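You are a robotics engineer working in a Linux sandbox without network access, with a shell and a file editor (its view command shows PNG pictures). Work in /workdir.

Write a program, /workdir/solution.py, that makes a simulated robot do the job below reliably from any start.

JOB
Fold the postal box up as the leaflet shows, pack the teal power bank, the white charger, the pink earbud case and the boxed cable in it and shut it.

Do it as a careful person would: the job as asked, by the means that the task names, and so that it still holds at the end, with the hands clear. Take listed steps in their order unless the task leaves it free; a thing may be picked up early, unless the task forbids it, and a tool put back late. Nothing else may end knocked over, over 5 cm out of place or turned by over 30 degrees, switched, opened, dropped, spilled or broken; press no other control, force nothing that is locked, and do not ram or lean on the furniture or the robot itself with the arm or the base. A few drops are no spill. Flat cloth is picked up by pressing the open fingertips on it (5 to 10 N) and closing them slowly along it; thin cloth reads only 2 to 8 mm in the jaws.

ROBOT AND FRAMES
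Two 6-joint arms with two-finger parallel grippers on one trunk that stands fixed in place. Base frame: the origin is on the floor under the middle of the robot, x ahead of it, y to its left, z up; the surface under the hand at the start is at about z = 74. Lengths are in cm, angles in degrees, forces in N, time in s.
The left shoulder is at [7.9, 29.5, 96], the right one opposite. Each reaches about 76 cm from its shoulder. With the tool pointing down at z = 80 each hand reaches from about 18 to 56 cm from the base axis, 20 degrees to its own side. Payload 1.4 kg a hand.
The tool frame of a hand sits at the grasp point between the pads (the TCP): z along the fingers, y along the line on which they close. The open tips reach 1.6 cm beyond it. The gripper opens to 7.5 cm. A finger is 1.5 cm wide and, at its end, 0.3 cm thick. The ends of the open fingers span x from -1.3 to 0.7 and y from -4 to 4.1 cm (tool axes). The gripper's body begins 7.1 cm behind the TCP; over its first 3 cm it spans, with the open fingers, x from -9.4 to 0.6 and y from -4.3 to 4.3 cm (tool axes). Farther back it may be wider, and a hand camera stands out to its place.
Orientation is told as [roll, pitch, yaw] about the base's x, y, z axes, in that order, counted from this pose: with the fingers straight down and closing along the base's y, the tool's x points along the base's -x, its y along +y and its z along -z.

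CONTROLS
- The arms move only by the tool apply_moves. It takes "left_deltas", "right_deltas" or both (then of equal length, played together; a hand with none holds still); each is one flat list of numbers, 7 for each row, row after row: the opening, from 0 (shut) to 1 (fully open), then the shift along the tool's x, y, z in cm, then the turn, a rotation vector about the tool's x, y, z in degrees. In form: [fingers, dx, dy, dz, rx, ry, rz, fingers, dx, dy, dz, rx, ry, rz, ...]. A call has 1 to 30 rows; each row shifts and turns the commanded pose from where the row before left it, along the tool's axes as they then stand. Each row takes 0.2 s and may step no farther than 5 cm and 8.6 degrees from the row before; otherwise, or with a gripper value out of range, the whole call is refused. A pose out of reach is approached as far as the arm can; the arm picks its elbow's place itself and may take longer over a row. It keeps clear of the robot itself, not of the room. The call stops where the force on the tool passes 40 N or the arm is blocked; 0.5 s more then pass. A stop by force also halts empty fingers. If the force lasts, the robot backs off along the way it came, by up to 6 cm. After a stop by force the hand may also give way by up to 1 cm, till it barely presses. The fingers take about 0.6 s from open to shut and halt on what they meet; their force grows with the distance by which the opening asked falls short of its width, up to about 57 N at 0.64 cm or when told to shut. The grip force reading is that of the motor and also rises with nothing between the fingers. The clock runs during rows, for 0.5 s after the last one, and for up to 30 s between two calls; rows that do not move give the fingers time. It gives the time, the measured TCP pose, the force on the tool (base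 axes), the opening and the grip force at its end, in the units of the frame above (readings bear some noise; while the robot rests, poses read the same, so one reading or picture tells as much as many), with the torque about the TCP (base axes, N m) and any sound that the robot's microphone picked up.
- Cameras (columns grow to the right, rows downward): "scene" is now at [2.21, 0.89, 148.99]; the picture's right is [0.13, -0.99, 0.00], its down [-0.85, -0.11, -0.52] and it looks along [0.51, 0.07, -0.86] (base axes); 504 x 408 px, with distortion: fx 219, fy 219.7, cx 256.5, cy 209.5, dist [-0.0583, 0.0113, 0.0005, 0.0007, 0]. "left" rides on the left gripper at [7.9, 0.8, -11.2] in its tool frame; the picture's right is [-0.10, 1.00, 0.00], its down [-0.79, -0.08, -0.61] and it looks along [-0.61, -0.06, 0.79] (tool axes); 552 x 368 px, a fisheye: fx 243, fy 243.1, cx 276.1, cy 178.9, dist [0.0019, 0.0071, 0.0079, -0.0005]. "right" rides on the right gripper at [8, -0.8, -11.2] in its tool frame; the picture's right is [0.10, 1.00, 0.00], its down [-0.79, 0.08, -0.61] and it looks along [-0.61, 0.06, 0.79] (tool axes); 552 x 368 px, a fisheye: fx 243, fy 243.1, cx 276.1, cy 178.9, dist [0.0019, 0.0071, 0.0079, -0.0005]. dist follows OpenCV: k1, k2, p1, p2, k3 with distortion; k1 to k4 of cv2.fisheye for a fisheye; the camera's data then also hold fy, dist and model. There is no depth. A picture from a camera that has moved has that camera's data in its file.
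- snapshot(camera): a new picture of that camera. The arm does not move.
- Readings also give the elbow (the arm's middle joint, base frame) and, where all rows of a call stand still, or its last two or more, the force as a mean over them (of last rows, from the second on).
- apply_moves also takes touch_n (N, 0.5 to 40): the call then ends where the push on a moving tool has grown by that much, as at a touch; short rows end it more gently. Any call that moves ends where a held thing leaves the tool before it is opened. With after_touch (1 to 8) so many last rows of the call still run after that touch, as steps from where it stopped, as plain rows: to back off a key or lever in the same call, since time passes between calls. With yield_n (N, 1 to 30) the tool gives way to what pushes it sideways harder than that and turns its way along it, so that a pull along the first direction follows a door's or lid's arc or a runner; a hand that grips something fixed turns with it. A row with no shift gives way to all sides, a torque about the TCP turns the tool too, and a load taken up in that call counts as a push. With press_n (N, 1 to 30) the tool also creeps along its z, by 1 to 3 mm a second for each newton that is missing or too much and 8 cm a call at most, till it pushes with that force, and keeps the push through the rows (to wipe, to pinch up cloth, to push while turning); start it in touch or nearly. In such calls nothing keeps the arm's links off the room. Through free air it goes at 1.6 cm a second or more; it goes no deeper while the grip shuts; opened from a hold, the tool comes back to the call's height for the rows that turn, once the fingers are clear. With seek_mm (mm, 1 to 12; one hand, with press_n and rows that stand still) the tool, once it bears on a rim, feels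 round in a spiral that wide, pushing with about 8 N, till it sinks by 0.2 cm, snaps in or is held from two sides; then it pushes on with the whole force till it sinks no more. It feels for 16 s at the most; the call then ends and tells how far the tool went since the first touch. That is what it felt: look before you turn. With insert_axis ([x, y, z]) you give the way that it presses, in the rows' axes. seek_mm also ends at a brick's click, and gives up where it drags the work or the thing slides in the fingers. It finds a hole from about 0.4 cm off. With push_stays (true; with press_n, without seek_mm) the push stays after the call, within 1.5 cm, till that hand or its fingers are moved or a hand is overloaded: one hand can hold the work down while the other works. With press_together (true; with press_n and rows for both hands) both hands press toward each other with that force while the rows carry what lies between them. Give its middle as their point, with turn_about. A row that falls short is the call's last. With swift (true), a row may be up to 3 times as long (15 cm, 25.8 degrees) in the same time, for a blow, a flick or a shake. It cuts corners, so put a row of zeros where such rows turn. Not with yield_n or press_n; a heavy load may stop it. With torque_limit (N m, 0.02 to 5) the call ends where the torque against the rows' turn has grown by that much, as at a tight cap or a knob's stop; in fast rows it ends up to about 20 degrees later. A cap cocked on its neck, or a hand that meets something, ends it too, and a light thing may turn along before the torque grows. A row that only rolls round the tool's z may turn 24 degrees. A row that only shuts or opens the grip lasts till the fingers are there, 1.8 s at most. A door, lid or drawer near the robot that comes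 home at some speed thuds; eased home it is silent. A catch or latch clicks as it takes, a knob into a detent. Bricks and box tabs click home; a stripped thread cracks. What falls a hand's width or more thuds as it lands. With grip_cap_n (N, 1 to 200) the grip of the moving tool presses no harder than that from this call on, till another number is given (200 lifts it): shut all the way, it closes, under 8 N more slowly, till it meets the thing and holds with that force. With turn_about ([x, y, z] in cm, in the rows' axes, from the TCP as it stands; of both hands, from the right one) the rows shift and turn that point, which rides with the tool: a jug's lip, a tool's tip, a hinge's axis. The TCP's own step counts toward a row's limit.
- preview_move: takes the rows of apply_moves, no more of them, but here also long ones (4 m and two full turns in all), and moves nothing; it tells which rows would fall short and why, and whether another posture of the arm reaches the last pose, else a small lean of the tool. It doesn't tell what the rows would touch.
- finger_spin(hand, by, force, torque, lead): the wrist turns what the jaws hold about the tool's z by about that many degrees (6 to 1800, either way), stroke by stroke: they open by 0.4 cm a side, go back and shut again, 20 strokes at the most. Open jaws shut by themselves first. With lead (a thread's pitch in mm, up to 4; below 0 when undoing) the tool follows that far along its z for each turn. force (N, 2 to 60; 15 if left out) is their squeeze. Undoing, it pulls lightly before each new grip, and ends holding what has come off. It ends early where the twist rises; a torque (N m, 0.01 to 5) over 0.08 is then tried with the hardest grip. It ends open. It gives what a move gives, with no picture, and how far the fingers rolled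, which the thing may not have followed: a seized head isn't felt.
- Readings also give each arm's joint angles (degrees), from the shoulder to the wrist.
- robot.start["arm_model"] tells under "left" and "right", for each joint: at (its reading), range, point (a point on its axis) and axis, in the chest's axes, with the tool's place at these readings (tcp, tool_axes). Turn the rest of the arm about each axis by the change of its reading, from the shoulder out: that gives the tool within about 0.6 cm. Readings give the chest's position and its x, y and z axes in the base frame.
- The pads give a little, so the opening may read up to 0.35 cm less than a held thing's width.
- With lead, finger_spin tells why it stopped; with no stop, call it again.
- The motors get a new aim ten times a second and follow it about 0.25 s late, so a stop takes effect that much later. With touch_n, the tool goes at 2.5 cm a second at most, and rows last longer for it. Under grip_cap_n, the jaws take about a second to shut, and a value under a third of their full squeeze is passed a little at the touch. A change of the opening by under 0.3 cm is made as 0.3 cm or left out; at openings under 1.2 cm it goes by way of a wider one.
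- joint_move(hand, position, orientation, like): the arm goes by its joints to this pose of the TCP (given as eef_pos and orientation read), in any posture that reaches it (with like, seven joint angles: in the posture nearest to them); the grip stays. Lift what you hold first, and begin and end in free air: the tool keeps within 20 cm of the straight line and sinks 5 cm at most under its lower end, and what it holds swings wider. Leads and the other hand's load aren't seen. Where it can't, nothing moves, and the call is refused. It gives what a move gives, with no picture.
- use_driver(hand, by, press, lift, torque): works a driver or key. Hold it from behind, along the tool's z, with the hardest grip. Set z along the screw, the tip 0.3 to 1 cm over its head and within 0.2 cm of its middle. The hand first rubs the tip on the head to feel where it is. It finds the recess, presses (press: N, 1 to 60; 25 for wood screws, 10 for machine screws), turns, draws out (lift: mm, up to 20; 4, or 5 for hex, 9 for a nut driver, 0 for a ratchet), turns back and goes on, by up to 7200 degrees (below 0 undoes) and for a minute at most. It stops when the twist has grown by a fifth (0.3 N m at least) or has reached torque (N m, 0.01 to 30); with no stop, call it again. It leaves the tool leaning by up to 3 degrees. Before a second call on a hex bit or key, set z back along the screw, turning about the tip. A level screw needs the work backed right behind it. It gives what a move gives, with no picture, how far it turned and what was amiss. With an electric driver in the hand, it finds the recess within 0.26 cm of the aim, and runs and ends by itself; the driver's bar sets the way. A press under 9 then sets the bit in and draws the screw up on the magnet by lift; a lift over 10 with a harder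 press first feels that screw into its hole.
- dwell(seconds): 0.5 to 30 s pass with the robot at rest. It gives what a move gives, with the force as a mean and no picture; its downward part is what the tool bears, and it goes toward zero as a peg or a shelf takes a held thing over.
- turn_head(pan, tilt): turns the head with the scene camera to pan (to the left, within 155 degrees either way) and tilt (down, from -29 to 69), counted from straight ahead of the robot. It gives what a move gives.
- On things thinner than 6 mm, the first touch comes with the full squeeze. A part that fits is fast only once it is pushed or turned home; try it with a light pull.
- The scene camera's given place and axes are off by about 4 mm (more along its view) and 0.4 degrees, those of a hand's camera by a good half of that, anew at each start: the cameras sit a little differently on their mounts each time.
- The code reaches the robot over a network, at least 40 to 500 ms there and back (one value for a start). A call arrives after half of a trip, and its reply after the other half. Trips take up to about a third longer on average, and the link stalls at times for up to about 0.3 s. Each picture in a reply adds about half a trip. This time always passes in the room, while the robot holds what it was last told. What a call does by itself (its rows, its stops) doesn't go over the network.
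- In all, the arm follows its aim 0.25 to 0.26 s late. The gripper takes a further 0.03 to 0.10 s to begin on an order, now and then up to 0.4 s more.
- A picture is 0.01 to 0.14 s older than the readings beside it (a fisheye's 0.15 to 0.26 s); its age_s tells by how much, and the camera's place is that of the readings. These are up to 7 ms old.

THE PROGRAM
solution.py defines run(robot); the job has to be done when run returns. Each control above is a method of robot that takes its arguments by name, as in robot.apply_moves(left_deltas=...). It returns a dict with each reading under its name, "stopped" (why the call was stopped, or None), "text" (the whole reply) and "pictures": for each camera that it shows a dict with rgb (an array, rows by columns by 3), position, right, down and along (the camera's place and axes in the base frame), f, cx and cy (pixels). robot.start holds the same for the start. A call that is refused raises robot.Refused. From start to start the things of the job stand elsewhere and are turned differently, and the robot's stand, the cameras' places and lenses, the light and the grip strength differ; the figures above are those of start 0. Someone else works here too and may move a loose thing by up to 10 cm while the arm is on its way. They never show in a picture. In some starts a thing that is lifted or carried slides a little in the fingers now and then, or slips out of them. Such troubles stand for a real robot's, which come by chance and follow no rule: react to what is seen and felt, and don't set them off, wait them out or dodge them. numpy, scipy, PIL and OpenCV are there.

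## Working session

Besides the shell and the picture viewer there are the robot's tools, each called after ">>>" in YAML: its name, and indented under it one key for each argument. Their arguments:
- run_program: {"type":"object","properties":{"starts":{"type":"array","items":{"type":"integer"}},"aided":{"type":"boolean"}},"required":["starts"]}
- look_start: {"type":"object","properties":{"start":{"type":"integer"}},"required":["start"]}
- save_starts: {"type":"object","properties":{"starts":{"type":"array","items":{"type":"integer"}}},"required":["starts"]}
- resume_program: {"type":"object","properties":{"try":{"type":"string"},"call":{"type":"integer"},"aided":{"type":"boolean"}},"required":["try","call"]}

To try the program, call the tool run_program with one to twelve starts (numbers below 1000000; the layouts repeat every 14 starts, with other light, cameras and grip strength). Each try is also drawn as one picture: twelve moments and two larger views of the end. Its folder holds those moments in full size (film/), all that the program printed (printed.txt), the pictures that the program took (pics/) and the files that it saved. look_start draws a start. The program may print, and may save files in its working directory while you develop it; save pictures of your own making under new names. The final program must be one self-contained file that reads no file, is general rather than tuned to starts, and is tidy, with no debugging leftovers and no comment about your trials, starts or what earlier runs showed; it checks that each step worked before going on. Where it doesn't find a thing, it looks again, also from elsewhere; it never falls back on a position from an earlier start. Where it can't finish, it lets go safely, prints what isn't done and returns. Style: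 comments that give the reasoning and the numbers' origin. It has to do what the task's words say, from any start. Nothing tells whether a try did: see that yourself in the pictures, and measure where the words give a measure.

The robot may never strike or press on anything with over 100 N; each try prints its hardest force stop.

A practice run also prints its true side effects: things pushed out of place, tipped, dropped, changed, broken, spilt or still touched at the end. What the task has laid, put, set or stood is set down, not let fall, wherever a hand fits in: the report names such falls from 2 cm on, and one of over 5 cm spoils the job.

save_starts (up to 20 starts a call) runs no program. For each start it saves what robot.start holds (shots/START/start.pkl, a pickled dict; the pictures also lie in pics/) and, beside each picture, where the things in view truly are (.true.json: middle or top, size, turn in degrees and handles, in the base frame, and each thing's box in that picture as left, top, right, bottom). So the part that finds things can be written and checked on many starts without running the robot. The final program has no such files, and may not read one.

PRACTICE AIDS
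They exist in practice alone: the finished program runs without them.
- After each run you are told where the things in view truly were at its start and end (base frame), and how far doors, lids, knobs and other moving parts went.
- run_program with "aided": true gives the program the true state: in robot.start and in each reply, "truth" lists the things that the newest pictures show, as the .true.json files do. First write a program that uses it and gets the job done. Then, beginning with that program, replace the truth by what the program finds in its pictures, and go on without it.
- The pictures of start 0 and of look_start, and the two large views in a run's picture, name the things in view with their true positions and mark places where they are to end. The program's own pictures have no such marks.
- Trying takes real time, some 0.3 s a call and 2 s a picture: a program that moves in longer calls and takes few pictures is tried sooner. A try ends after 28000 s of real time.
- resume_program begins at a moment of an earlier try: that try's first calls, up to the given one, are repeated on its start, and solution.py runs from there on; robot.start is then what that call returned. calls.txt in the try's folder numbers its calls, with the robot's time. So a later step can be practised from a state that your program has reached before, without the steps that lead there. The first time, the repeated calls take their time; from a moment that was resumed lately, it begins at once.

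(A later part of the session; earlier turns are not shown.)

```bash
a=s.index("    def roll_front(self):"); b=s.index("    def behind(self")
s=s[:a]+'''    def roll_front(self):
        """The left hand rolls the wall's inner half over the ears, pinches the two halves together
        and presses the tabs into the floor, while the right hand holds the near side upright."""
        at = self.at_front
        self.arms.travel('left', *at(7, 10, 30, SPAN), self.clearance())
        self.align()
        self.arms.move({'left': [at(13, 9, 55, 5)]})
        grip = self.take_side(lean=28, v=-3)
        if self.blank.bent['front wall'] < 25:
            self.raise_front(grip)
        self.arms.move({'right': [grip(self.blank, -0.2, angle=91)]}, step=1.5)
        self.arms.move({'left': [at(9, 10, 40, SPAN)]})
        self.blank.bent['near side'] = 90.
        self.align({'front wall': 15, 'wall top': 4, 'inner wall': 4, 'near side': 5, 'near front ear': 7, 'far front ear': 7})
        state(self, 'looked')  #D
        bent = self.blank.bent
        if bent['front wall'] < 25:
            raise Trouble('the front wall has stayed down')
        self.arms.settle('left', *at(9, 6, 58, 4.3))
        if bent['wall top'] + bent['inner wall'] < 50:
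            # one finger stands the wall up while the other leans on its top
            path = [at(8.8 * cos(a), 8.8 * sin(a), lean, 4.3) for a, lean in ((42, 58), (55, 53), (70, 48))] + [at(1.5, 9.1, 45, 4.3)]
            self.arms.move({'left': path}, step=1)
            self.arms.move({'left': [at(*point, 45, 4.3) for point in ((0, 9.2), (-1.5, 8.9), (-2.8, 8.1), (-3.5, 6.9), (-3.4, 5.9))]}, step=0.7)
        else:
            # rolled before, it is hooked already: stand it up between wide jaws, then close them on it
            self.arms.move({'left': [at(ahead, z, 45, SPAN, which=1) for ahead, z in ((10, 3), (5, 2.2), (0.3, 3.2))] + [at(-3.4, 5.9, 45, 4.3)]}, step=1)
        state(self, 'hooked')  #D
        steps = ((-3, 5.2, 27, 3.8), (-3.1, 4.2, 15, 3.5), (-3.1, 3.2, 5, 3.5), (-3.1, 2, 2, 3.5), (-3.1, 1.2, 2, 3.5))
        for step in steps:
            self.arms.move({'left': [at(*step, 8)]}, step=1)
        state(self, 'down')  #D
        locked = self.seat_tabs()
        self.arms.move({'left': [at(6, 10, 35, SPAN)]})
        self.release_side(grip)
        bent.update(LOCKED if locked else {'front wall': 70., 'wall top': 60., 'inner wall': 70., 'near side': 82.})
        self.align({name: 4 if locked else 18 for name in ('front wall', 'wall top', 'inner wall')})
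        brief('clicks', self.arms.clicks, f"{self.blank.bent['front wall']:.0f}/" + tell('front wall', 'wall top', 'inner wall'))  #D

    def fold_front(self):
        for _ in range(3):
            self.bring(39, -13, -2)
            stage(self, 'front')  #D
            self.roll_front()
            if self.blank.bent['front wall'] > 83 and self.blank.bent['wall top'] + self.blank.bent['inner wall'] > 165:
                self.blank.bent.update(LOCKED)
                return
            self.park('left')
        raise Trouble('the front wall does not lock')

    # ------------------------------------------------------------ carrying the box

'''+s[b:]
a=s.index("    def behind(self"); b=s.index("    def take_front(")
behind=s[a:b]; s=s[:a]+s[b:]
a=s.index("    def take_front(")
s=s[:a]+'''    def take_front(self, u, pitch):
        """The left hand pinches the rolled wall, to steady and to carry the box."""
        def at(z, opening):
            return self.finger('left', self.blank, [u, FRONT - 0.35, z], 0, opening, pitch=pitch)

        self.arms.travel('left', *self.at_front(7, 10, 30, SPAN))
        self.look('left')
        self.arms.move({'left': [at(7, 3.5)]})
        self.arms.move({'left': [at(2, 3.5)]}, step=1.5)
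        self.arms.move({'left': [at(2, 0)]}, still=3)
        if not self.has_front():
            raise Trouble('the left hand has missed the front wall')
        p, R, _ = at(2, 0)
        self.taken, self.grip, self.held = (u, pitch), (self.blank.local(p), self.blank.axes().T @ R), self.blank

    def has_front(self):
        """Whether the left jaws hold the wall, which is three layers of card thick."""
        return 0.3 < self.arms.get('left', 'gripper_width') < 1.4

    def release_front(self):
        if self.held:
            if self.held.tilt:
                self.carry(self.held.x, self.held.y, self.held.yaw)
            self.blank = Blank(self.held.x, self.held.y, self.held.yaw, self.blank.bent)
            self.taken = self.held = None
            self.arms.shift('left', 0, 3., still=2)
            self.arms.shift('left', 6 * Z, step=2)

    def carried(self, blank, rise=0.):
        """The pose in which the left hand, which has the front wall, holds the box as `blank`."""
        return blank.world(self.grip[0]) + rise * Z, blank.axes() @ self.grip[1], 0

    def carry(self, x, y, yaw, tilt=0.):
        """Move, turn and tip the box by its front wall."""
        goal = Blank(x, y, yaw, self.blank.bent, tilt)
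        self.arms.move({'left': [self.carried(self.held, 0.4), self.carried(goal, 0.4), self.carried(goal)]}, step=1.5, angle=3, still=2)
        self.blank = self.held = goal

    def present(self, way, x, y, yaw, tilt=0.):
        """Have the left hand hold the box this `way`, at a place where the right one can work on it."""
        place = (*self.spot(x, y, yaw), yaw, tilt)
        if self.taken != way or not self.has_front():
            self.park('right')
            self.release_front()
            self.take_front(*way)
        away = np.abs(np.subtract(place, (self.held.x, self.held.y, self.held.yaw, self.held.tilt))).max()
        if away > 4:
            self.park('right')
        if away > 1:
            self.carry(*place)
        if not self.has_front():
            raise Trouble('the box has slipped from the left hand')

    def fold_in(self, name, enough, peak, presented, gap=None):
        """Fold a flap till it stays at `enough` degrees: by twisting it to `peak` and, if it has
        a `gap`, by hemming it."""
        stage(self, name)  #D
        for _ in range(5):
            if self.blank.bent[name] >= enough:
                return
            self.present(*presented)
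            if gap is None or self.blank.bent[name] < 36:
                self.twist(name, peak, {'back wall': 48, 'lid': 4} if 'wing' in name else None)
                peak += 10
            else:
                self.hem(name, gap)
                gap = max(gap - 0.35, 0)
            brief(f"{self.blank.bent[name]:.0f}/{tell(name)}")  #D
        if self.blank.bent[name] < enough:
            raise Trouble(f'the {name} does not stay in')

    # ------------------------------------------------------------ the back wall and the lid

'''+behind+'''    def raise_back(self):
        """The left hand tips the box so that the lid rises off the table; the right one gets
        under it and pushes the back wall upright. The finger keeps its distance from the hinge,
        for it would catch in the tuck flap's crease and buckle the lid if it slid."""
        stage(self, 'back')  #D
        self.present(MIDDLE, 39, -12, 0)
        self.hover('near side', 9)
        self.look('right')
        blank, held = Blank(self.blank.x, self.blank.y, self.blank.yaw), self.held
        self.arms.travel('right', *self.behind(blank, 10, 55, radius=27.5), self.clearance())
        self.arms.move({'left': [self.carried(Blank(held.x, held.y, held.yaw, tilt=12))]}, angle=3, still=2)
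        self.arms.move({'right': [self.behind(blank, 3, 55, radius=radius) for radius in (27.5, 22.5)]}, step=1.5)
        lidstate(self, 'under')  #D
        self.arms.move({'left': [self.carried(held)], 'right': [self.behind(blank, 15, 55, radius=22.7)]}, step=1.5, angle=3)
        arc = [self.behind(blank, angle, np.interp(angle, [45, 80], [55, 45]), radius=22.7) for angle in range(28, 109, 10)]
        self.arms.move({'right': arc}, step=2, still=2)
        lidstate(self, 'up')  #D
        self.arms.move({'right': arc[::-1] + [self.behind(blank, 28, 55, radius=28)]}, step=2.5)
        self.blank.bent.update({'back wall': 35., 'lid': 7.})
        self.look_at_lid()
        brief(f"{self.blank.bent['back wall']:.0f},{self.blank.bent['lid']:.0f}/{tell('back wall', 'lid')}")  #D

    def look_at_lid(self):
        """Look at the open lid and the box from behind and above."""
        pose = self.finger('right', self.blank, [0, -22, self.clearance() + 2], 0, SPAN)
        self.arms.travel('right', *pose, self.clearance())
        self.look('right', {'back wall': 12, 'lid': 5})

    def slope(self):
        """How steeply the lid's end stands over the back wall's foot, seen from behind."""
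        back, lid = self.blank.bent['back wall'], self.blank.bent['lid']
        return back + np.degrees(np.arctan2(16.3 * sin(lid), 4.8 + 16.3 * cos(lid)))

    def on_lid(self, slope, along=5.5, ahead=0., lean=45, push=0):
        """The right hand astride the lid's hinge, with its front fingertip on the lid."""
        point = [0, BACK + ahead + along * cos(slope) - 0.14 * sin(slope), HIGH + along * sin(slope) + 0.14]
        return self.finger('right', self.blank, point, lean, SPAN, 1, (0, 0, -push), np.interp(slope, [30, 70], [0, 20]))

    def swing_lid(self):
        """The right hand swings the lid over, against the left one as a stop. It ends with one
        finger on the lid and the other behind the back wall, so that the box can't slide."""
        blank = self.blank
        self.arms.travel('left', *self.finger('left', blank, [0, 12, 9], -35, SPAN))
        self.align()
        self.arms.move({'left': [self.finger('left', blank, point, -55, 0) for point in ([0, 12, 5], [0, 9.4, 3])]}, step=2)
        low = np.clip(self.slope() - 20, 5, 60)
        self.arms.travel('right', *self.behind(blank, low, 55, radius=27), self.clearance())
        self.arms.move({'right': [self.behind(blank, a, np.interp(a, [30, 60], [55, 45]), SPAN * (a > 50)) for a in np.linspace(low, 100, 9)]}, step=2)
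        lidstate(self, 'over')  #D
        self.arms.move({'right': [self.on_lid(72, 12), self.on_lid(72), self.on_lid(55), self.on_lid(40)]}, step=1.5)
        self.arms.move({'left': [self.finger('left', blank, point, lean, 0) for point, lean in (([0, 13, 4], -55), ([0, 13, 11], -40))]}, step=2)

    def tuck_in(self):
        """While the right hand lowers the lid, the left one bends the tuck flap in behind the
        front wall. Gives whether it is there."""
        def guide(v, z, lag=0., opening=0.):
            p, R, _ = self.finger('left', self.blank, [0, v, z], -35, 0)
            return p + lag, R, opening

        self.arms.settle('right', *self.on_lid(25, ahead=0.5))
        self.arms.move({'left': [guide(14, 11, opening=SPAN)]}, step=2.5)
        self.blank.bent.update({'back wall': 90., 'lid': 64., 'tuck': 48.})
        self.align({'back wall': 3, 'lid': 8, 'tuck': 12})
        lidstate(self, 'low')  #D
        if abs(self.blank.bent['back wall'] + self.blank.bent['lid'] - 155) > 14:
            raise Trouble('the lid does not come down')
        self.arms.move({'left': [guide(13, 12)]}, still=2)
        lag = self.arms.settle('left', *guide(10.5, 12))
        self.arms.move({'left': [guide(9, 10.2, lag), guide(7.5, 9, lag)]}, step=0.5)
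        lag = self.arms.settle('left', *guide(6.2, 8.5), lag)
        lidstate(self, 'bent')  #D
        for slope, v, z in ((20, 6.4, 7.7), (15, 6.7, 6.6), (10, 6.9, 5.8)):
            self.arms.move({'left': [guide(v, z, lag)], 'right': [self.on_lid(slope, ahead=0.5)]}, step=0.4)
            lidstate(self, slope)  #D
        self.arms.move({'right': [self.on_lid(7, ahead=0.2)]}, step=0.4)
        self.arms.move({'left': [guide(9.5, 6.5), guide(14, 9), guide(16, 9, opening=SPAN)]}, step=1.5)
        self.blank.bent.update({'lid': 83., 'tuck': 70.})
        self.align({'lid': 8, 'tuck': 25})
        lidstate(self, 'left off')  #D
        return self.blank.bent['tuck'] > 62

    def press_lid(self):
        """Press the lid home, take the hand away, and give how far the lid then stands open."""
        self.arms.move({'right': [self.on_lid(2, lean=35), self.on_lid(-2, lean=30, push=15)]}, step=0.4, still=3)
        lidstate(self, 'pressed')  #D
        self.arms.move({'right': [self.on_lid(2, lean=30), self.on_lid(20, lean=30), self.on_lid(70, 9, -3, 30)]}, step=1)
        self.blank.bent.update({'back wall': 88., 'lid': 88., 'tuck': 85.})
        self.look('left', {'back wall': 4, 'lid': 14, 'tuck': 25})
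        lidstate(self, 'off')  #D
        return 180 - self.blank.bent['back wall'] - self.blank.bent['lid']

    def shut(self):
        stage(self, 'shut')  #D
        self.park('left')
        self.look_at_lid()
        if self.slope() < 20:
            self.raise_back()
            self.set_down()
            self.look_at_lid()
        self.swing_lid()
        if not any(self.tuck_in() for _ in range(3)):
            self.arms.move({'right': [self.on_lid(40), self.on_lid(70, 9, -3, 30)]}, step=1.5)
            self.blank.bent.update({'back wall': 50., 'lid': 45., 'tuck': 50.})
            raise Trouble('the tuck flap does not go in')
        for _ in range(3):
            ajar = self.press_lid()
            brief(f"ajar {ajar:.0f},{self.blank.bent['tuck']:.0f}/{tell('back wall', 'lid', 'tuck')}")  #D
            if ajar > 14 or self.blank.bent['tuck'] < 55:
                break
            if ajar < 3:
                return
            self.arms.move({'right': [self.on_lid(20, lean=30), self.on_lid(ajar + 2, lean=35)]}, step=1)
        raise Trouble('the lid does not stay shut')
'''
s=s.replace("""    # ------------------------------------------------------------ folding up
""","""    # ------------------------------------------------------------ the front wall
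""")
open('src/m_fold.py','w').write(s)

s=open('src/d_crease.py').read()
s+='''
# the angles that the locked front wall gives to itself and its neighbours
LOCKED = {'front wall': 90., 'wall top': 80., 'inner wall': 100., 'near side': 90., 'far side': 90., 'near front ear': 90., 'far front ear': 90.}

# Where along the front wall the left hand takes the box, and its pitch. The second way leaves
# room for the right hand at the far back ear.
MIDDLE, ASIDE = (0, 18), (-4, 30)
'''
open('src/d_crease.py','w').write(s)

open('src/p_pack.py','w').write('''
    # ------------------------------------------------------------ packing

    def support(self, point):
        """The height of what a thing at this place lies on."""
        if abs(self.blank.local(point)[:2]).max() < 9:
            return TABLE + CARD
        return TABLE + TRAY * (cv2.pointPolygonTest(np.float32(self.tray), np.float32(point[:2]), True) > -1)

    def over(self, foot, heading, rise, pitch=20):
        """The left hand with its jaws across a heading and its fingertips `rise` cm above where
        they grip a thing. The wedge-shaped fingers fit between the walls best when pitched."""
        R = about(Z, heading - 180) @ about(-Y, pitch) @ DOWN
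        return foot + (0.55 + rise) * Z - TIP * R[:, 2], R

    def handy(self, foot, heading):
        """How much room the arm has for gripping at a place, and the better of the two headings."""
        return max((min(self.arms.room('left', *self.over(foot, way, rise)) for rise in (0, HOVER)), way) for way in (heading, heading + 180))

    def packed(self, name, foot, heading):
        """Whether a thing lies in the box, clear of where the wings and the tuck flap come down."""
        length, width, _, cut = ITEMS[name][0]
        corners = np.array([(a * (length - cut), b * (width - cut), 0) for a in (-0.5, 0.5) for b in (-0.5, 0.5)])
        u, v, _ = self.blank.local(foot + corners @ about(Z, heading).T).T
        return abs(u).max() < 8.5 and -8.4 < v.min() and v.max() < 7.3

    def take_stock(self):
        """Where the things are that aren't packed yet. Looks into the box, then over the tray and,
        while something is missing, from elsewhere."""
        def note(view, near):
            for name in ITEMS:
                places[name] = places.get(name) or find_item(view, name, near, self.support)
                itemnote(self, name, places[name], view)  #D

        places, middle = {}, self.blank.world([0, 0, 0])
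        self.arms.travel('left', *self.over(middle, self.blank.yaw + 180, 16, 10), SPAN, 12)
        note(self.look('left'), [middle[:2]])
        centre, sides, angle = cv2.minAreaRect(np.float32(self.tray))
        tray, across = np.array([*centre, TABLE]), angle + 90 * (sides[0] > sides[1])
        everywhere = np.vstack([self.tray[::5], np.linspace(tray, middle, 5)[:, :2]])
        for spot in (tray, None, (tray + middle) / 2, tray + 10 * Y):
            if all(places.values()):
                break
            if spot is None:
                self.park('left')
            else:
                spot = spot + 4 * unit((SHOULDER['left'] - spot) * [1, 1, 0])
                pose = self.over(spot, self.handy(spot, across)[1], 0)
                self.arms.travel('left', *self.arms.raised('left', *pose, 14), SPAN, 12)
            note(self.arms.view('scene' if spot is None else 'left'), everywhere)
        return {name: place for name, place in places.items() if place is None or not self.packed(name, *place)}

    def home_in(self, name, place, pose_for):
        """Bring the left hand over a thing, and look till it lies where it is expected: it may
        have been moved meanwhile. Gives its place, or None if it has gone."""
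        for _ in range(4):
            pose = pose_for(*place)
            if pose is None:
                return None
            self.arms.travel('left', *pose, HOVER)
            view = self.arms.view('left')
            was, place = place[0], find_item(view, name, [place[0][:2]], self.support)
            itemnote(self, name, place, view)  #D
            if place is None or np.linalg.norm(place[0] - was) < 1.2:
                return place
        return None

    def draw_nearer(self, name, place):
        """Hook a leaning finger over a thing's far top edge and slide it toward the shoulder."""
        length, width, height, _ = ITEMS[name][0]

        def hooked(foot, heading):
            out, depth = max(((about(Z, heading + a)[:, 0], width if a % 180 else length) for a in range(0, 360, 90)),
                             key=lambda way: way[0] @ (foot - SHOULDER['left']))
            hook = foot + (height - 0.6) * Z + (depth / 2 + 1.2) * out
            poses = [(hook - TIP * R[:, 2], R) for lean in (50, 57, 64) for side in (1, -1) for R in [straddle(out, side, lean)]]
            return max(poses, key=lambda pose: min(8, *(self.arms.ease('left', pose[0] + up * Z, pose[1]) for up in (0, 3)))) + (out,)

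        place = self.home_in(name, place, lambda *place: (hooked(*place)[0] + 3 * Z, hooked(*place)[1], 0))
        if place is None:
            return
        p, R, out = hooked(*place)
        # a grip from above reaches about 52 cm from the shoulder
        far = np.clip(np.linalg.norm((place[0] - SHOULDER['left'])[:2]) - 46, 3, 16)
        lag = self.arms.settle('left', p + 2 * Z, R, 0)
        path = [(*pushing('left', p - d * out + lag, R, p - d * out + TIP * R[:, 2], -9 * Z), 0) for d in np.linspace(0, far, 5)]
        self.arms.move({'left': [(p + lag, R, 0)] + path}, step=0.8)
        self.arms.move({'left': [(p - (far - 1) * out + 5 * Z, R, 0)]}, step=2)
        brief('hook')  #D

    def has(self, name):
        return abs(self.arms.get('left', 'gripper_width') - ITEMS[name][0][1] + 0.15) < 0.6

    def pick(self, name, place):
        """Grip a thing across its width and lift it. Gives whether the hand has it."""
        def above(foot, heading):
            room, heading = self.handy(foot, heading)
            return (*self.over(foot, heading, HOVER), SPAN) if room > 3 else None

        place = self.home_in(name, place, above)
        if place is None:
            return False
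        foot, heading = place[0], self.handy(*place)[1]
        opening = min(SPAN, ITEMS[name][0][1] + (1.4 if self.support(foot) == TABLE + CARD else 2.2))
        lag = self.arms.settle('left', *self.over(foot, heading, 3), opening)
        p, R = self.over(foot, heading, 0)
        self.arms.move({'left': [(p + lag, R, opening)]}, step=0.8, touch_n=14)
        if self.arms.true('left')[0][2] < p[2] + 0.9:
            self.arms.shift('left', 0, 0, still=6, grip_cap_n=SQUEEZE)
        if not self.has(name):
            self.open_and_rise(opening)
            return False
        self.arms.shift('left', 3 * Z, step=1.5, holding=True)
        return self.has(name)

    def open_and_rise(self, opening):
        self.arms.shift('left', 0, opening, still=3)
        self.arms.shift('left', 7 * Z, step=1.5)
        self.arms.shift('left', 0, SPAN, grip_cap_n=200)

    def stow(self, name):
        """Set the thing in the left hand down at its place in the box."""
        u, v, facing = ITEMS[name][1]
        heading = self.handy(self.blank.world([u, v, CARD]), facing + self.blank.yaw)[1]
        self.arms.travel('left', *self.over(self.blank.world([u, v, CARD]), heading, HOVER + 1), 0, HOVER + 1.8, holding=True)
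        if self.has(name):
            self.look('left')
            # if it has slid in the fingers and meets a wall, try nearer to the middle
            for share in (1, 0.7, 0.4):
                slot = self.blank.world([share * u, share * v, CARD])
                lag = self.arms.settle('left', *self.over(slot, heading, HOVER), 0, holding=True)
                p, R = self.over(slot, heading, -0.1)
                self.arms.move({'left': [(p + lag, R, 0)]}, step=0.8, touch_n=12, holding=True)
                if self.arms.true('left')[0][2] < p[2] + 2.6 or not self.has(name):
                    break
        self.open_and_rise(ITEMS[name][0][1] + 0.8)

    def pack(self):
        """Near things go first, which clears the way for sliding the far ones within reach."""
        self.park('right')
        for _ in range(16):
            stage(self, 'stock')  #D
            places = self.take_stock()
            if not places:
                return
            found = [name for name in places if places[name]]
            if not found:
                raise Trouble(f'the {next(iter(places))} is not to be seen')
            name = min(found, key=lambda name: np.linalg.norm(places[name][0] - SHOULDER['left']))
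            brief(name[:4])  #D
            if self.handy(*places[name])[0] < 5:
                self.draw_nearer(name, places[name])
            elif self.pick(name, places[name]):
                self.stow(name)
                brief('in')  #D
            else:
                self.arms.shift('left', 0, SPAN, grip_cap_n=200)
        raise Trouble('the things do not get into the box')
''')
s=open('src/d_crease.py').read()
s+='''
HOVER = 5.3             # fingertips this high over their grip pass over the things and the walls
SQUEEZE = 28            # N; holds the power bank tenfold and doesn't crush the cable's carton
'''
open('src/d_crease.py','w').write(s)

open('src/t_run.py','w').write('''
    # ------------------------------------------------------------ the whole job

    def fold_sides(self):
        for name in ('far side', 'near side'):
            if self.blank.bent[name] < 72:
                self.crease(name)

    def fold_back_ears(self):
        """An ear under 83 degrees would jam the rising back wall."""
        self.fold_in('far back ear', 84, 100, (ASIDE, 39, -13, -2), gap=1.15)
        self.fold_in('near back ear', 84, 100, (MIDDLE, 39, -12, 0), gap=1.15)

    def fold_back(self):
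        for _ in range(3):
            self.raise_back()
            if self.slope() > 25:
                return
        raise Trouble('the back wall does not stay up')

    def fold_lid_flaps(self):
        """The wings are creased nearly square, to slide in beside the walls. The tuck flap is
        creased only halfway, because its spring is all that keeps the lid shut."""
        for name in ('far wing', 'near wing'):
            self.fold_in(name, 77, 178, (MIDDLE, 39, -5, -46, 19))
        self.fold_in('tuck', 38, 100, (MIDDLE, 39, -8, 0))
        self.set_down()

    def set_down(self):
        """Leave the box where the left hand reaches all of its floor."""
        self.present(MIDDLE, 37.5, -7, 0)
        self.release_front()

    def let_go(self):
        """Set down what the hands hold, and take them away."""
        if self.arms.opening['right'] < 3:
            self.arms.shift('right', 0, 3.5, still=3)
        self.arms.shift('right', 4 * Z, step=1.5)
        self.park('right')
        self.release_front()
        self.arms.shift('left', 3 * Z, step=1.5, grip_cap_n=200)
        self.park('left')


def run(robot):
    """Work through the leaflet. After a setback the hands let go, the box is found afresh and
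    the step is taken up again from what is then seen."""
    job = Job(robot)
    steps = [(job.fold_sides, 'the sides are not folded up'), (job.fold_front_ears, 'the front ears are not turned in'),
             (job.fold_front, 'the front wall is not locked'), (job.fold_back_ears, 'the back ears are not turned in'),
             (job.fold_back, 'the back wall is not raised'), (job.fold_lid_flaps, "the lid's flaps are not folded"),
             (job.pack, 'the things are not all packed'), (job.shut, 'the lid is not shut')]
    job, steps = devsteps(robot, job, steps)  #D
    for _ in range(6):
        try:
            if not DEV.pop('skip survey', 0):  #D
                job.survey()  #U
            while steps:
                steps[0][0]()
                steps.pop(0)
            job.park('left', 'right')
            finale(job)  #D
            print('The box is folded, packed and shut.')
            return
        except (Trouble, robot.Refused) as trouble:
            print('Setback:', trouble)
            setback(job, trouble)  #D
            job.let_go()
    print('Not done:', '; '.join(undone for _, undone in steps))
''')

s=open('src/y_dev.py').read()
a=s.index('def seen'); b=s.index('def from_truth')
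s=s[:a]+'''def seen(cam, view, fit, guess, doubt):
    import pickle
    DEV['n'] += 1; b = TRUTH.get('postal box'); blank = fit.blank; now = DEV['spy'].calls
    fresh = {n: TRUTH[tname(n)]['now'] for n in PANELS if tname(n) in TRUTH and TRUTH[tname(n)]['call'] >= now - 1}
    err = (np.array([blank.x, blank.y, blank.yaw]) - [(t := true_blank()).x, t.y, t.yaw]).round(1) if b and b['call'] >= now - 1 else np.zeros(3)
    off = [f'{n} {blank.bent[n]:.0f}/{fresh[n]:.0f}' for n in fresh if abs(blank.bent[n] - fresh[n]) > 5 or doubt.get(n, 0) > 7]
    log(f"  v{DEV['n']} {cam[0]} c{now} {fit.share:.2f} at {blank.x:.1f},{blank.y:.1f},{blank.yaw:.0f}" + (f' t{blank.tilt:.0f}' if blank.tilt else '') + f" err{err}", *([view.skew.round(1), view.slip.round(1)] if view.tool else []), *off)
    if fit.share < 0.62 or abs(err[:2]).max() > 2: brief(f"<v{DEV['n']} {fit.share:.2f} {abs(err[:2]).max():.1f}>")
    if DEV['draw']:
        cv2.imwrite(f"v{DEV['n']:03d}.jpg", drawn(view, blank))
        as_dict = lambda B: dict(x=B.x, y=B.y, yaw=B.yaw, bent=dict(B.bent), tilt=B.tilt)
        pickle.dump(dict(picture=small(view.picture), cam=cam, call=now, who=callers(), tool=view.tool, opening=view.opening, skew=view.skew, slip=view.slip, mount=view.mount, limbs=view.limbs,
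                         blank=as_dict(blank), guess=as_dict(guess), doubt=doubt, start=fit.start, share=fit.share, truth=fresh, box=b), open(f"v{DEV['n']:03d}.pkl", 'wb'))
def itemnote(job, name, place, view):
    import pickle
    t = TRUTH.get(name)
    if place is not None and ITEMLOG == ['old']: return
    log('   item', name[:5], ITEMLOG, *([place[0].round(1), round(place[1])] if place else ['NO']), *([t['centre'], round(t['yaw'] + 90), t['tilt'] or ''] if t else []))
    ITEMLOG[:] = ['old']
    if DEV.get('lastview') is not view:
        DEV['lastview'] = view; DEV['n'] += 1
        pickle.dump(dict(picture=small(view.picture), tool=view.tool, opening=view.opening, skew=view.skew, slip=view.slip, mount=view.mount, limbs=view.limbs, tag=name, truth=dict(TRUTH)), open(f"i{DEV['n']:03d}.pkl", 'wb'))
def devsteps(robot, job, steps):
    DEV.update(OPTIONS)
    names = [f.__name__ for f, _ in steps]
    job = resumed(robot, call=CALL) if CALL else Job(Spy(robot))
    if CALL: DEV['skip survey'] = not DEV.get('survey'); DEV['maxcalls'] += CALL
    keep = names[names.index(DEV.get('first', names[0])):names.index(DEV.get('last', names[-1])) + 1]
    return job, [(getattr(job, n), u) for n, (_, u) in zip(names, steps) if n in keep]
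def setback(job, trouble):
    log('SETBACK', trouble, job.robot.calls); DEV['setbacks'] = DEV.get('setbacks', 0) + 1
    if DEV['setbacks'] > DEV.get('maxsetbacks', 1): finale(job); raise SystemExit
def finale(job):
    job.robot.snapshot(camera='scene')
    if TRUTH: print('END', job.robot.calls, tell('front wall', 'back wall', 'lid', 'tuck', 'near wing', 'far wing'))
'''+s[b:]
s=s.replace("    job.blank = Blank(*b['centre'][:2], b['yaw'] % 360 - 180, {n:","    job.blank = true_blank(); job.blank.bent = ({n:")
a=s.index('def probe'); b=s.index('NOTE = []')
s=s[:a]+s[b:]
s=s.replace("def cheat(job):","def peek(job):\n    job.robot.snapshot(camera='right'); job.robot.snapshot(camera='scene')\ndef cheat(job):")
s=s.replace("def state(job, tag=''):\n","def state(job, tag=''):\n    if not DEV.get('states'): return\n").replace("def lidstate(job, tag=''):\n","def lidstate(job, tag=''):\n    if not DEV.get('lids'): return\n")
a=s.index('def keep'); b=s.index('def small')
s=s[:a]+s[b:]
s=s.replace("    job.blank.bent = {**d['bent']}; cheat(job)\n","""    job.blank.bent = {**d['bent']}
    if DEV.get('cheat', True): cheat(job)
    for h in SHOULDER: a.lessons[h] = [(a.skew[h], a.slip[h])] if a.skew[h].any() else []
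    if d.get('taken'):
        job.taken, job.grip, job.held = tuple(d['taken']), tuple(np.array(g) for g in d['grip']), Blank(*d['held'][:3], None, d['held'][3]); a.opening['left'] = 0.
""")
s=s.replace("json.dumps(dict(calls=job.robot.calls, edge=job.edge,","json.dumps(dict(calls=job.robot.calls, taken=job.taken, grip=job.held and [g.round(4).tolist() for g in job.grip], held=job.held and [float(v) for v in (job.held.x, job.held.y, job.held.yaw, job.held.tilt)], edge=float(job.edge),")
s=s.replace("LAST = [None];","CALL = 0; LAST = [None];")
s=s.replace("    if 'as much as' in t: return\n","    if 'as much as' in t: return log('   touch')\n")
open('src/y_dev.py','w').write(s)
s=open('src/b_see.py').read()
s=s.replace("        self.picture, self.tool, self.opening = picture, tool, opening\n","        self.picture, self.tool, self.opening = picture, tool, opening\n        self.limbs = limbs  #D\n")
open('src/b_see.py','w').write(s)
P
cat > tmp/e.py <<'P'
OPTIONS = dict(loud=True, steps=False, maxstops=4, maxcalls=330, first='pack', lids=True, maxsetbacks=0)
P
./rs.sh runs/095_start9 793 && python -m pyflakes solution.py 2>&1 | head; grep -n "peer\|cheat" src/[k-t]*.py
cat > tmp/o.py <<'P'
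exec(open('/workdir/dev/off.py').read())
for x,y in ((34.3,-8.9),(37.5,-7),(39,-7),(39,-12)):
    B=Blank(x,y,0,{**dict.fromkeys(PANELS,0.),**LOCKED,'back wall':35,'lid':7,'tuck':49,'near wing':88,'far wing':88}); j=fake(B); a=j.arms
    a.aimed={h:(np.array([24.,1.4*SHOULDER[h][1],96.]),DOWN) for h in SHOULDER}
    print(x,y,'park',round(a.room('left',*a.aimed['left'])),'clear',round(j.clearance()),'slots',[np.round(j.handy(B.world([*ITEMS[n][1][:2],CARD]),ITEMS[n][1][2])) for n in ITEMS],'stock',round(a.room('left',*j.over(B.world([0,0,0]),180,16,10))),
      'lid',round(a.room('right',*j.finger('right',B,[0,-22,j.clearance()+2],0,SPAN))),[round(a.room('right',*j.behind(B,k,55,radius=r))) for k,r in((5,27),(20,27),(5,18),(60,27))])
P
python tmp/o.py
```

```text
python3.13: No module named pyflakes
34.3 -8.9 park 17 clear 20 slots [array([ 18., 180.]), array([20., 90.]), array([ -9., 180.]), array([ 21., 180.])] stock 6 lid 12 [7, 10, 7, 14]
37.5 -7 park 17 clear 20 slots [array([ 31., 180.]), array([33., 90.]), array([  4., 180.]), array([ 34., 180.])] stock 5 lid 10 [20, 18, 20, 22]
39 -7 park 17 clear 20 slots [array([ 29., 180.]), array([39., 90.]), array([ 10., 180.]), array([ 40., 180.])] stock -1 lid 9 [24, 18, 26, 23]
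39 -12 park 17 clear 20 slots [array([-11., 180.]), array([39., 90.]), array([ 10., 180.]), array([ 32., 180.])] stock -18 lid 9 [9, 5, 26, 10]
```

```bash
cd /workdir; wc -l src/*.py; cat mk.sh; cat rs.sh; cat tmp/e.py; cat src/a_geom.py
```

```text
   104 src/a_geom.py
   466 src/b_see.py
   184 src/c_move.py
   215 src/d_crease.py
   257 src/k_job.py
   327 src/m_fold.py
   158 src/p_pack.py
    69 src/t_run.py
   150 src/y_dev.py
  1930 total
#!/bin/bash
# mk.sh experiment.py : builds solution.py from the parts and an experiment
cd /workdir; cat src/[a-x]_*.py src/y_dev.py $1 > solution.py; python -m py_compile solution.py
#!/bin/bash
# rs.sh runs/NNN_startS call : builds solution.py from tmp/e.py with the saved state of that try
cd /workdir; python - "$1" "$2" <<'P'
import sys,json
S=[json.loads(l) for l in open(sys.argv[1]+'/states.txt')]; c=int(sys.argv[2])
S=[d for d in S if d['calls']<=c][-1:]
open('tmp/r.py','w').write(f'STATES = {S}\nCALL = {c}\n'+open('tmp/e.py').read())
P
./mk.sh tmp/r.py
OPTIONS = dict(loud=True, steps=False, maxstops=4, maxcalls=330, first='pack', lids=True, maxsetbacks=0)
import re

import cv2
import numpy as np
from scipy import ndimage
from scipy.spatial import distance
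from scipy.spatial.transform import Rotation

# ---------------------------------------------------------------- geometry

X, Y, Z = np.eye(3)
TABLE = 74.0            # height of the work surface, as the task gives it
TIP = 1.6               # the fingertips reach this far beyond the TCP
SPAN = 7.5              # full opening of the gripper
DOWN = np.diag([-1., 1., -1.])      # tool axes at orientation [0, 0, 0]
SHOULDER = {'left': np.array([6., 30., 96.]), 'right': np.array([6., -30., 96.])}


def sin(deg):
    return np.sin(np.radians(deg))


def cos(deg):
    return np.cos(np.radians(deg))


def unit(v):
    return v / np.maximum(np.linalg.norm(v, axis=-1, keepdims=True), 1e-9)


def turn(vector):
    """Rotation matrix of a rotation vector given in degrees."""
    return Rotation.from_rotvec(vector, degrees=True).as_matrix()


def turn_of(matrix):
    return Rotation.from_matrix(matrix).as_rotvec(degrees=True)


def wrist(hand, p, R):
    """The wrist's centre, from the first joint's axis (lengths from arm_model)."""
    return p - 16.63 * R[:, 2] - 4.4 * R[:, 0] - SHOULDER[hand]


def joints(hand, p, R):
    """Joint angles for a tool pose, the reach that the arm has left (cm), and each joint's
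    line as a point and an axis."""
    side = 1 if hand == 'right' else -1
    w, z = wrist(hand, p, R), R[:, 2]
    out = unit(w * [1, 1, 0])
    across = np.cross(Z, out)
    pitch = np.degrees(np.arctan2(z @ out, z[2])) % 360
    sway = np.degrees(np.arcsin(np.clip(z @ across, -1, 1)))
    x, h = w @ out - 2 - 7.38 * sin(pitch), w[2] - 7.38 * cos(pitch)
    upper, fore, far = 26.4, 25.22, np.hypot(x, h)
    bend = np.degrees(np.arccos(np.clip((far**2 - upper**2 - fore**2) / (2 * upper * fore), -1, 1)))
    lift = np.degrees(np.arctan2(x, h) - np.arctan2(fore * sin(bend), upper + fore * cos(bend)))
    front = cos(pitch) * out - sin(pitch) * Z
    roll = np.degrees(np.arctan2(front @ R[:, 1], front @ R[:, 0]))
    angles = [side * np.degrees(np.arctan2(w[1], w[0])), lift, bend + 13.75,
              pitch - lift - bend - 13.75, 90 - side * sway, -side * roll]
    points = [0 * Z, 2 * out, (2 + upper * sin(lift)) * out + upper * cos(lift) * Z, (2 + x) * out + h * Z, w, w]
    return np.array(angles), upper + fore - far, (SHOULDER[hand] + points, np.array([Z, across, across, across, front, z]))


def pushing(hand, p, R, point, force):
    """The pose to ask for so that the soft arm stays at (p, R) while its `point` exerts `force`."""
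    points, axes = joints(hand, p, R)[2]
    torques = np.sum(axes * np.cross(point - points, force), axis=1) / 100
    # degrees per N m, from the lag of the readings behind the command under load
    spins = axes * (torques * [0.16, 0.14, 0.17, 1.9, 1.9, 1.9])[:, None]
    return p + np.radians(np.cross(spins, p - points).sum(axis=0)), turn(spins.sum(axis=0)) @ R


def ease(hand, p, R):
    """Degrees between a pose and the nearest joint limit; negative if out of reach."""
    q, spare, _ = joints(hand, p, R)
    if spare <= 0:
        return 5 * spare
    return min(np.min(q - [-148, -88, 14, -88, 2, -118]), np.min([173, 118, 175, 88, 178, 118] - q))


# Balls that stand for an arm where the robot keeps the two apart, fitted to preview_move's
# answers: link (0 forearm, 1 wrist, 2 hand), centre in that link's axes, radius.
BALLS = np.array([(0, -2.8, 5.6, 2, 1.9), (0, -8, 0, 4, 3.5), (0, 1.7, 0, -1.1, 4.7), (1, -5.4, 0, -3.1, 3.2),
                  (1, 0.4, 0, 6.7, 3.4), (1, -1.9, 0, -0.4, 3.6), (2, -4.7, 0, -15.1, 3.3), (2, -8, 0, -9.6, 2.6),
                  (2, -6.7, 5.3, -9, 1.2), (2, -6.7, -5.3, -9, 1.2), (2, -2.6, 0, -6.3, 2.8), (2, 0, 0, 0.5, 1.3),
                  (2, 8.5, 0, -12, 2), (2, 3.9, 0, -12, 1.2)])


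def balls(hand, p, R):
    points, axes = joints(hand, p, R)[2]
    links = [(points[k], np.c_[a, axes[1], np.cross(a, axes[1])])
             for k in (3, 4) for a in [unit(points[k] - points[k - 1])]] + [(p, R)]
    return np.array([links[int(b[0])][0] + links[int(b[0])][1] @ b[1:4] for b in BALLS])


def gap(one, other):
    """Room (cm) between an arm's balls and the other arm's, the robot's table-high base and
    the arm's own post; the last two are fitted like the balls, but only to 2 cm."""
    x, y, z = one.T
    base = np.hypot(np.maximum(x - 16.8, 0), np.maximum(z - 86.6, 0))
    post = np.hypot(np.hypot(x - 3.8, abs(y) - 30), np.maximum(z - 96, 0)) - 7.3
    return np.min(np.c_[distance.cdist(one, other) - BALLS[:, 4], base - 1, post - 1] - BALLS[:, 4:])
```

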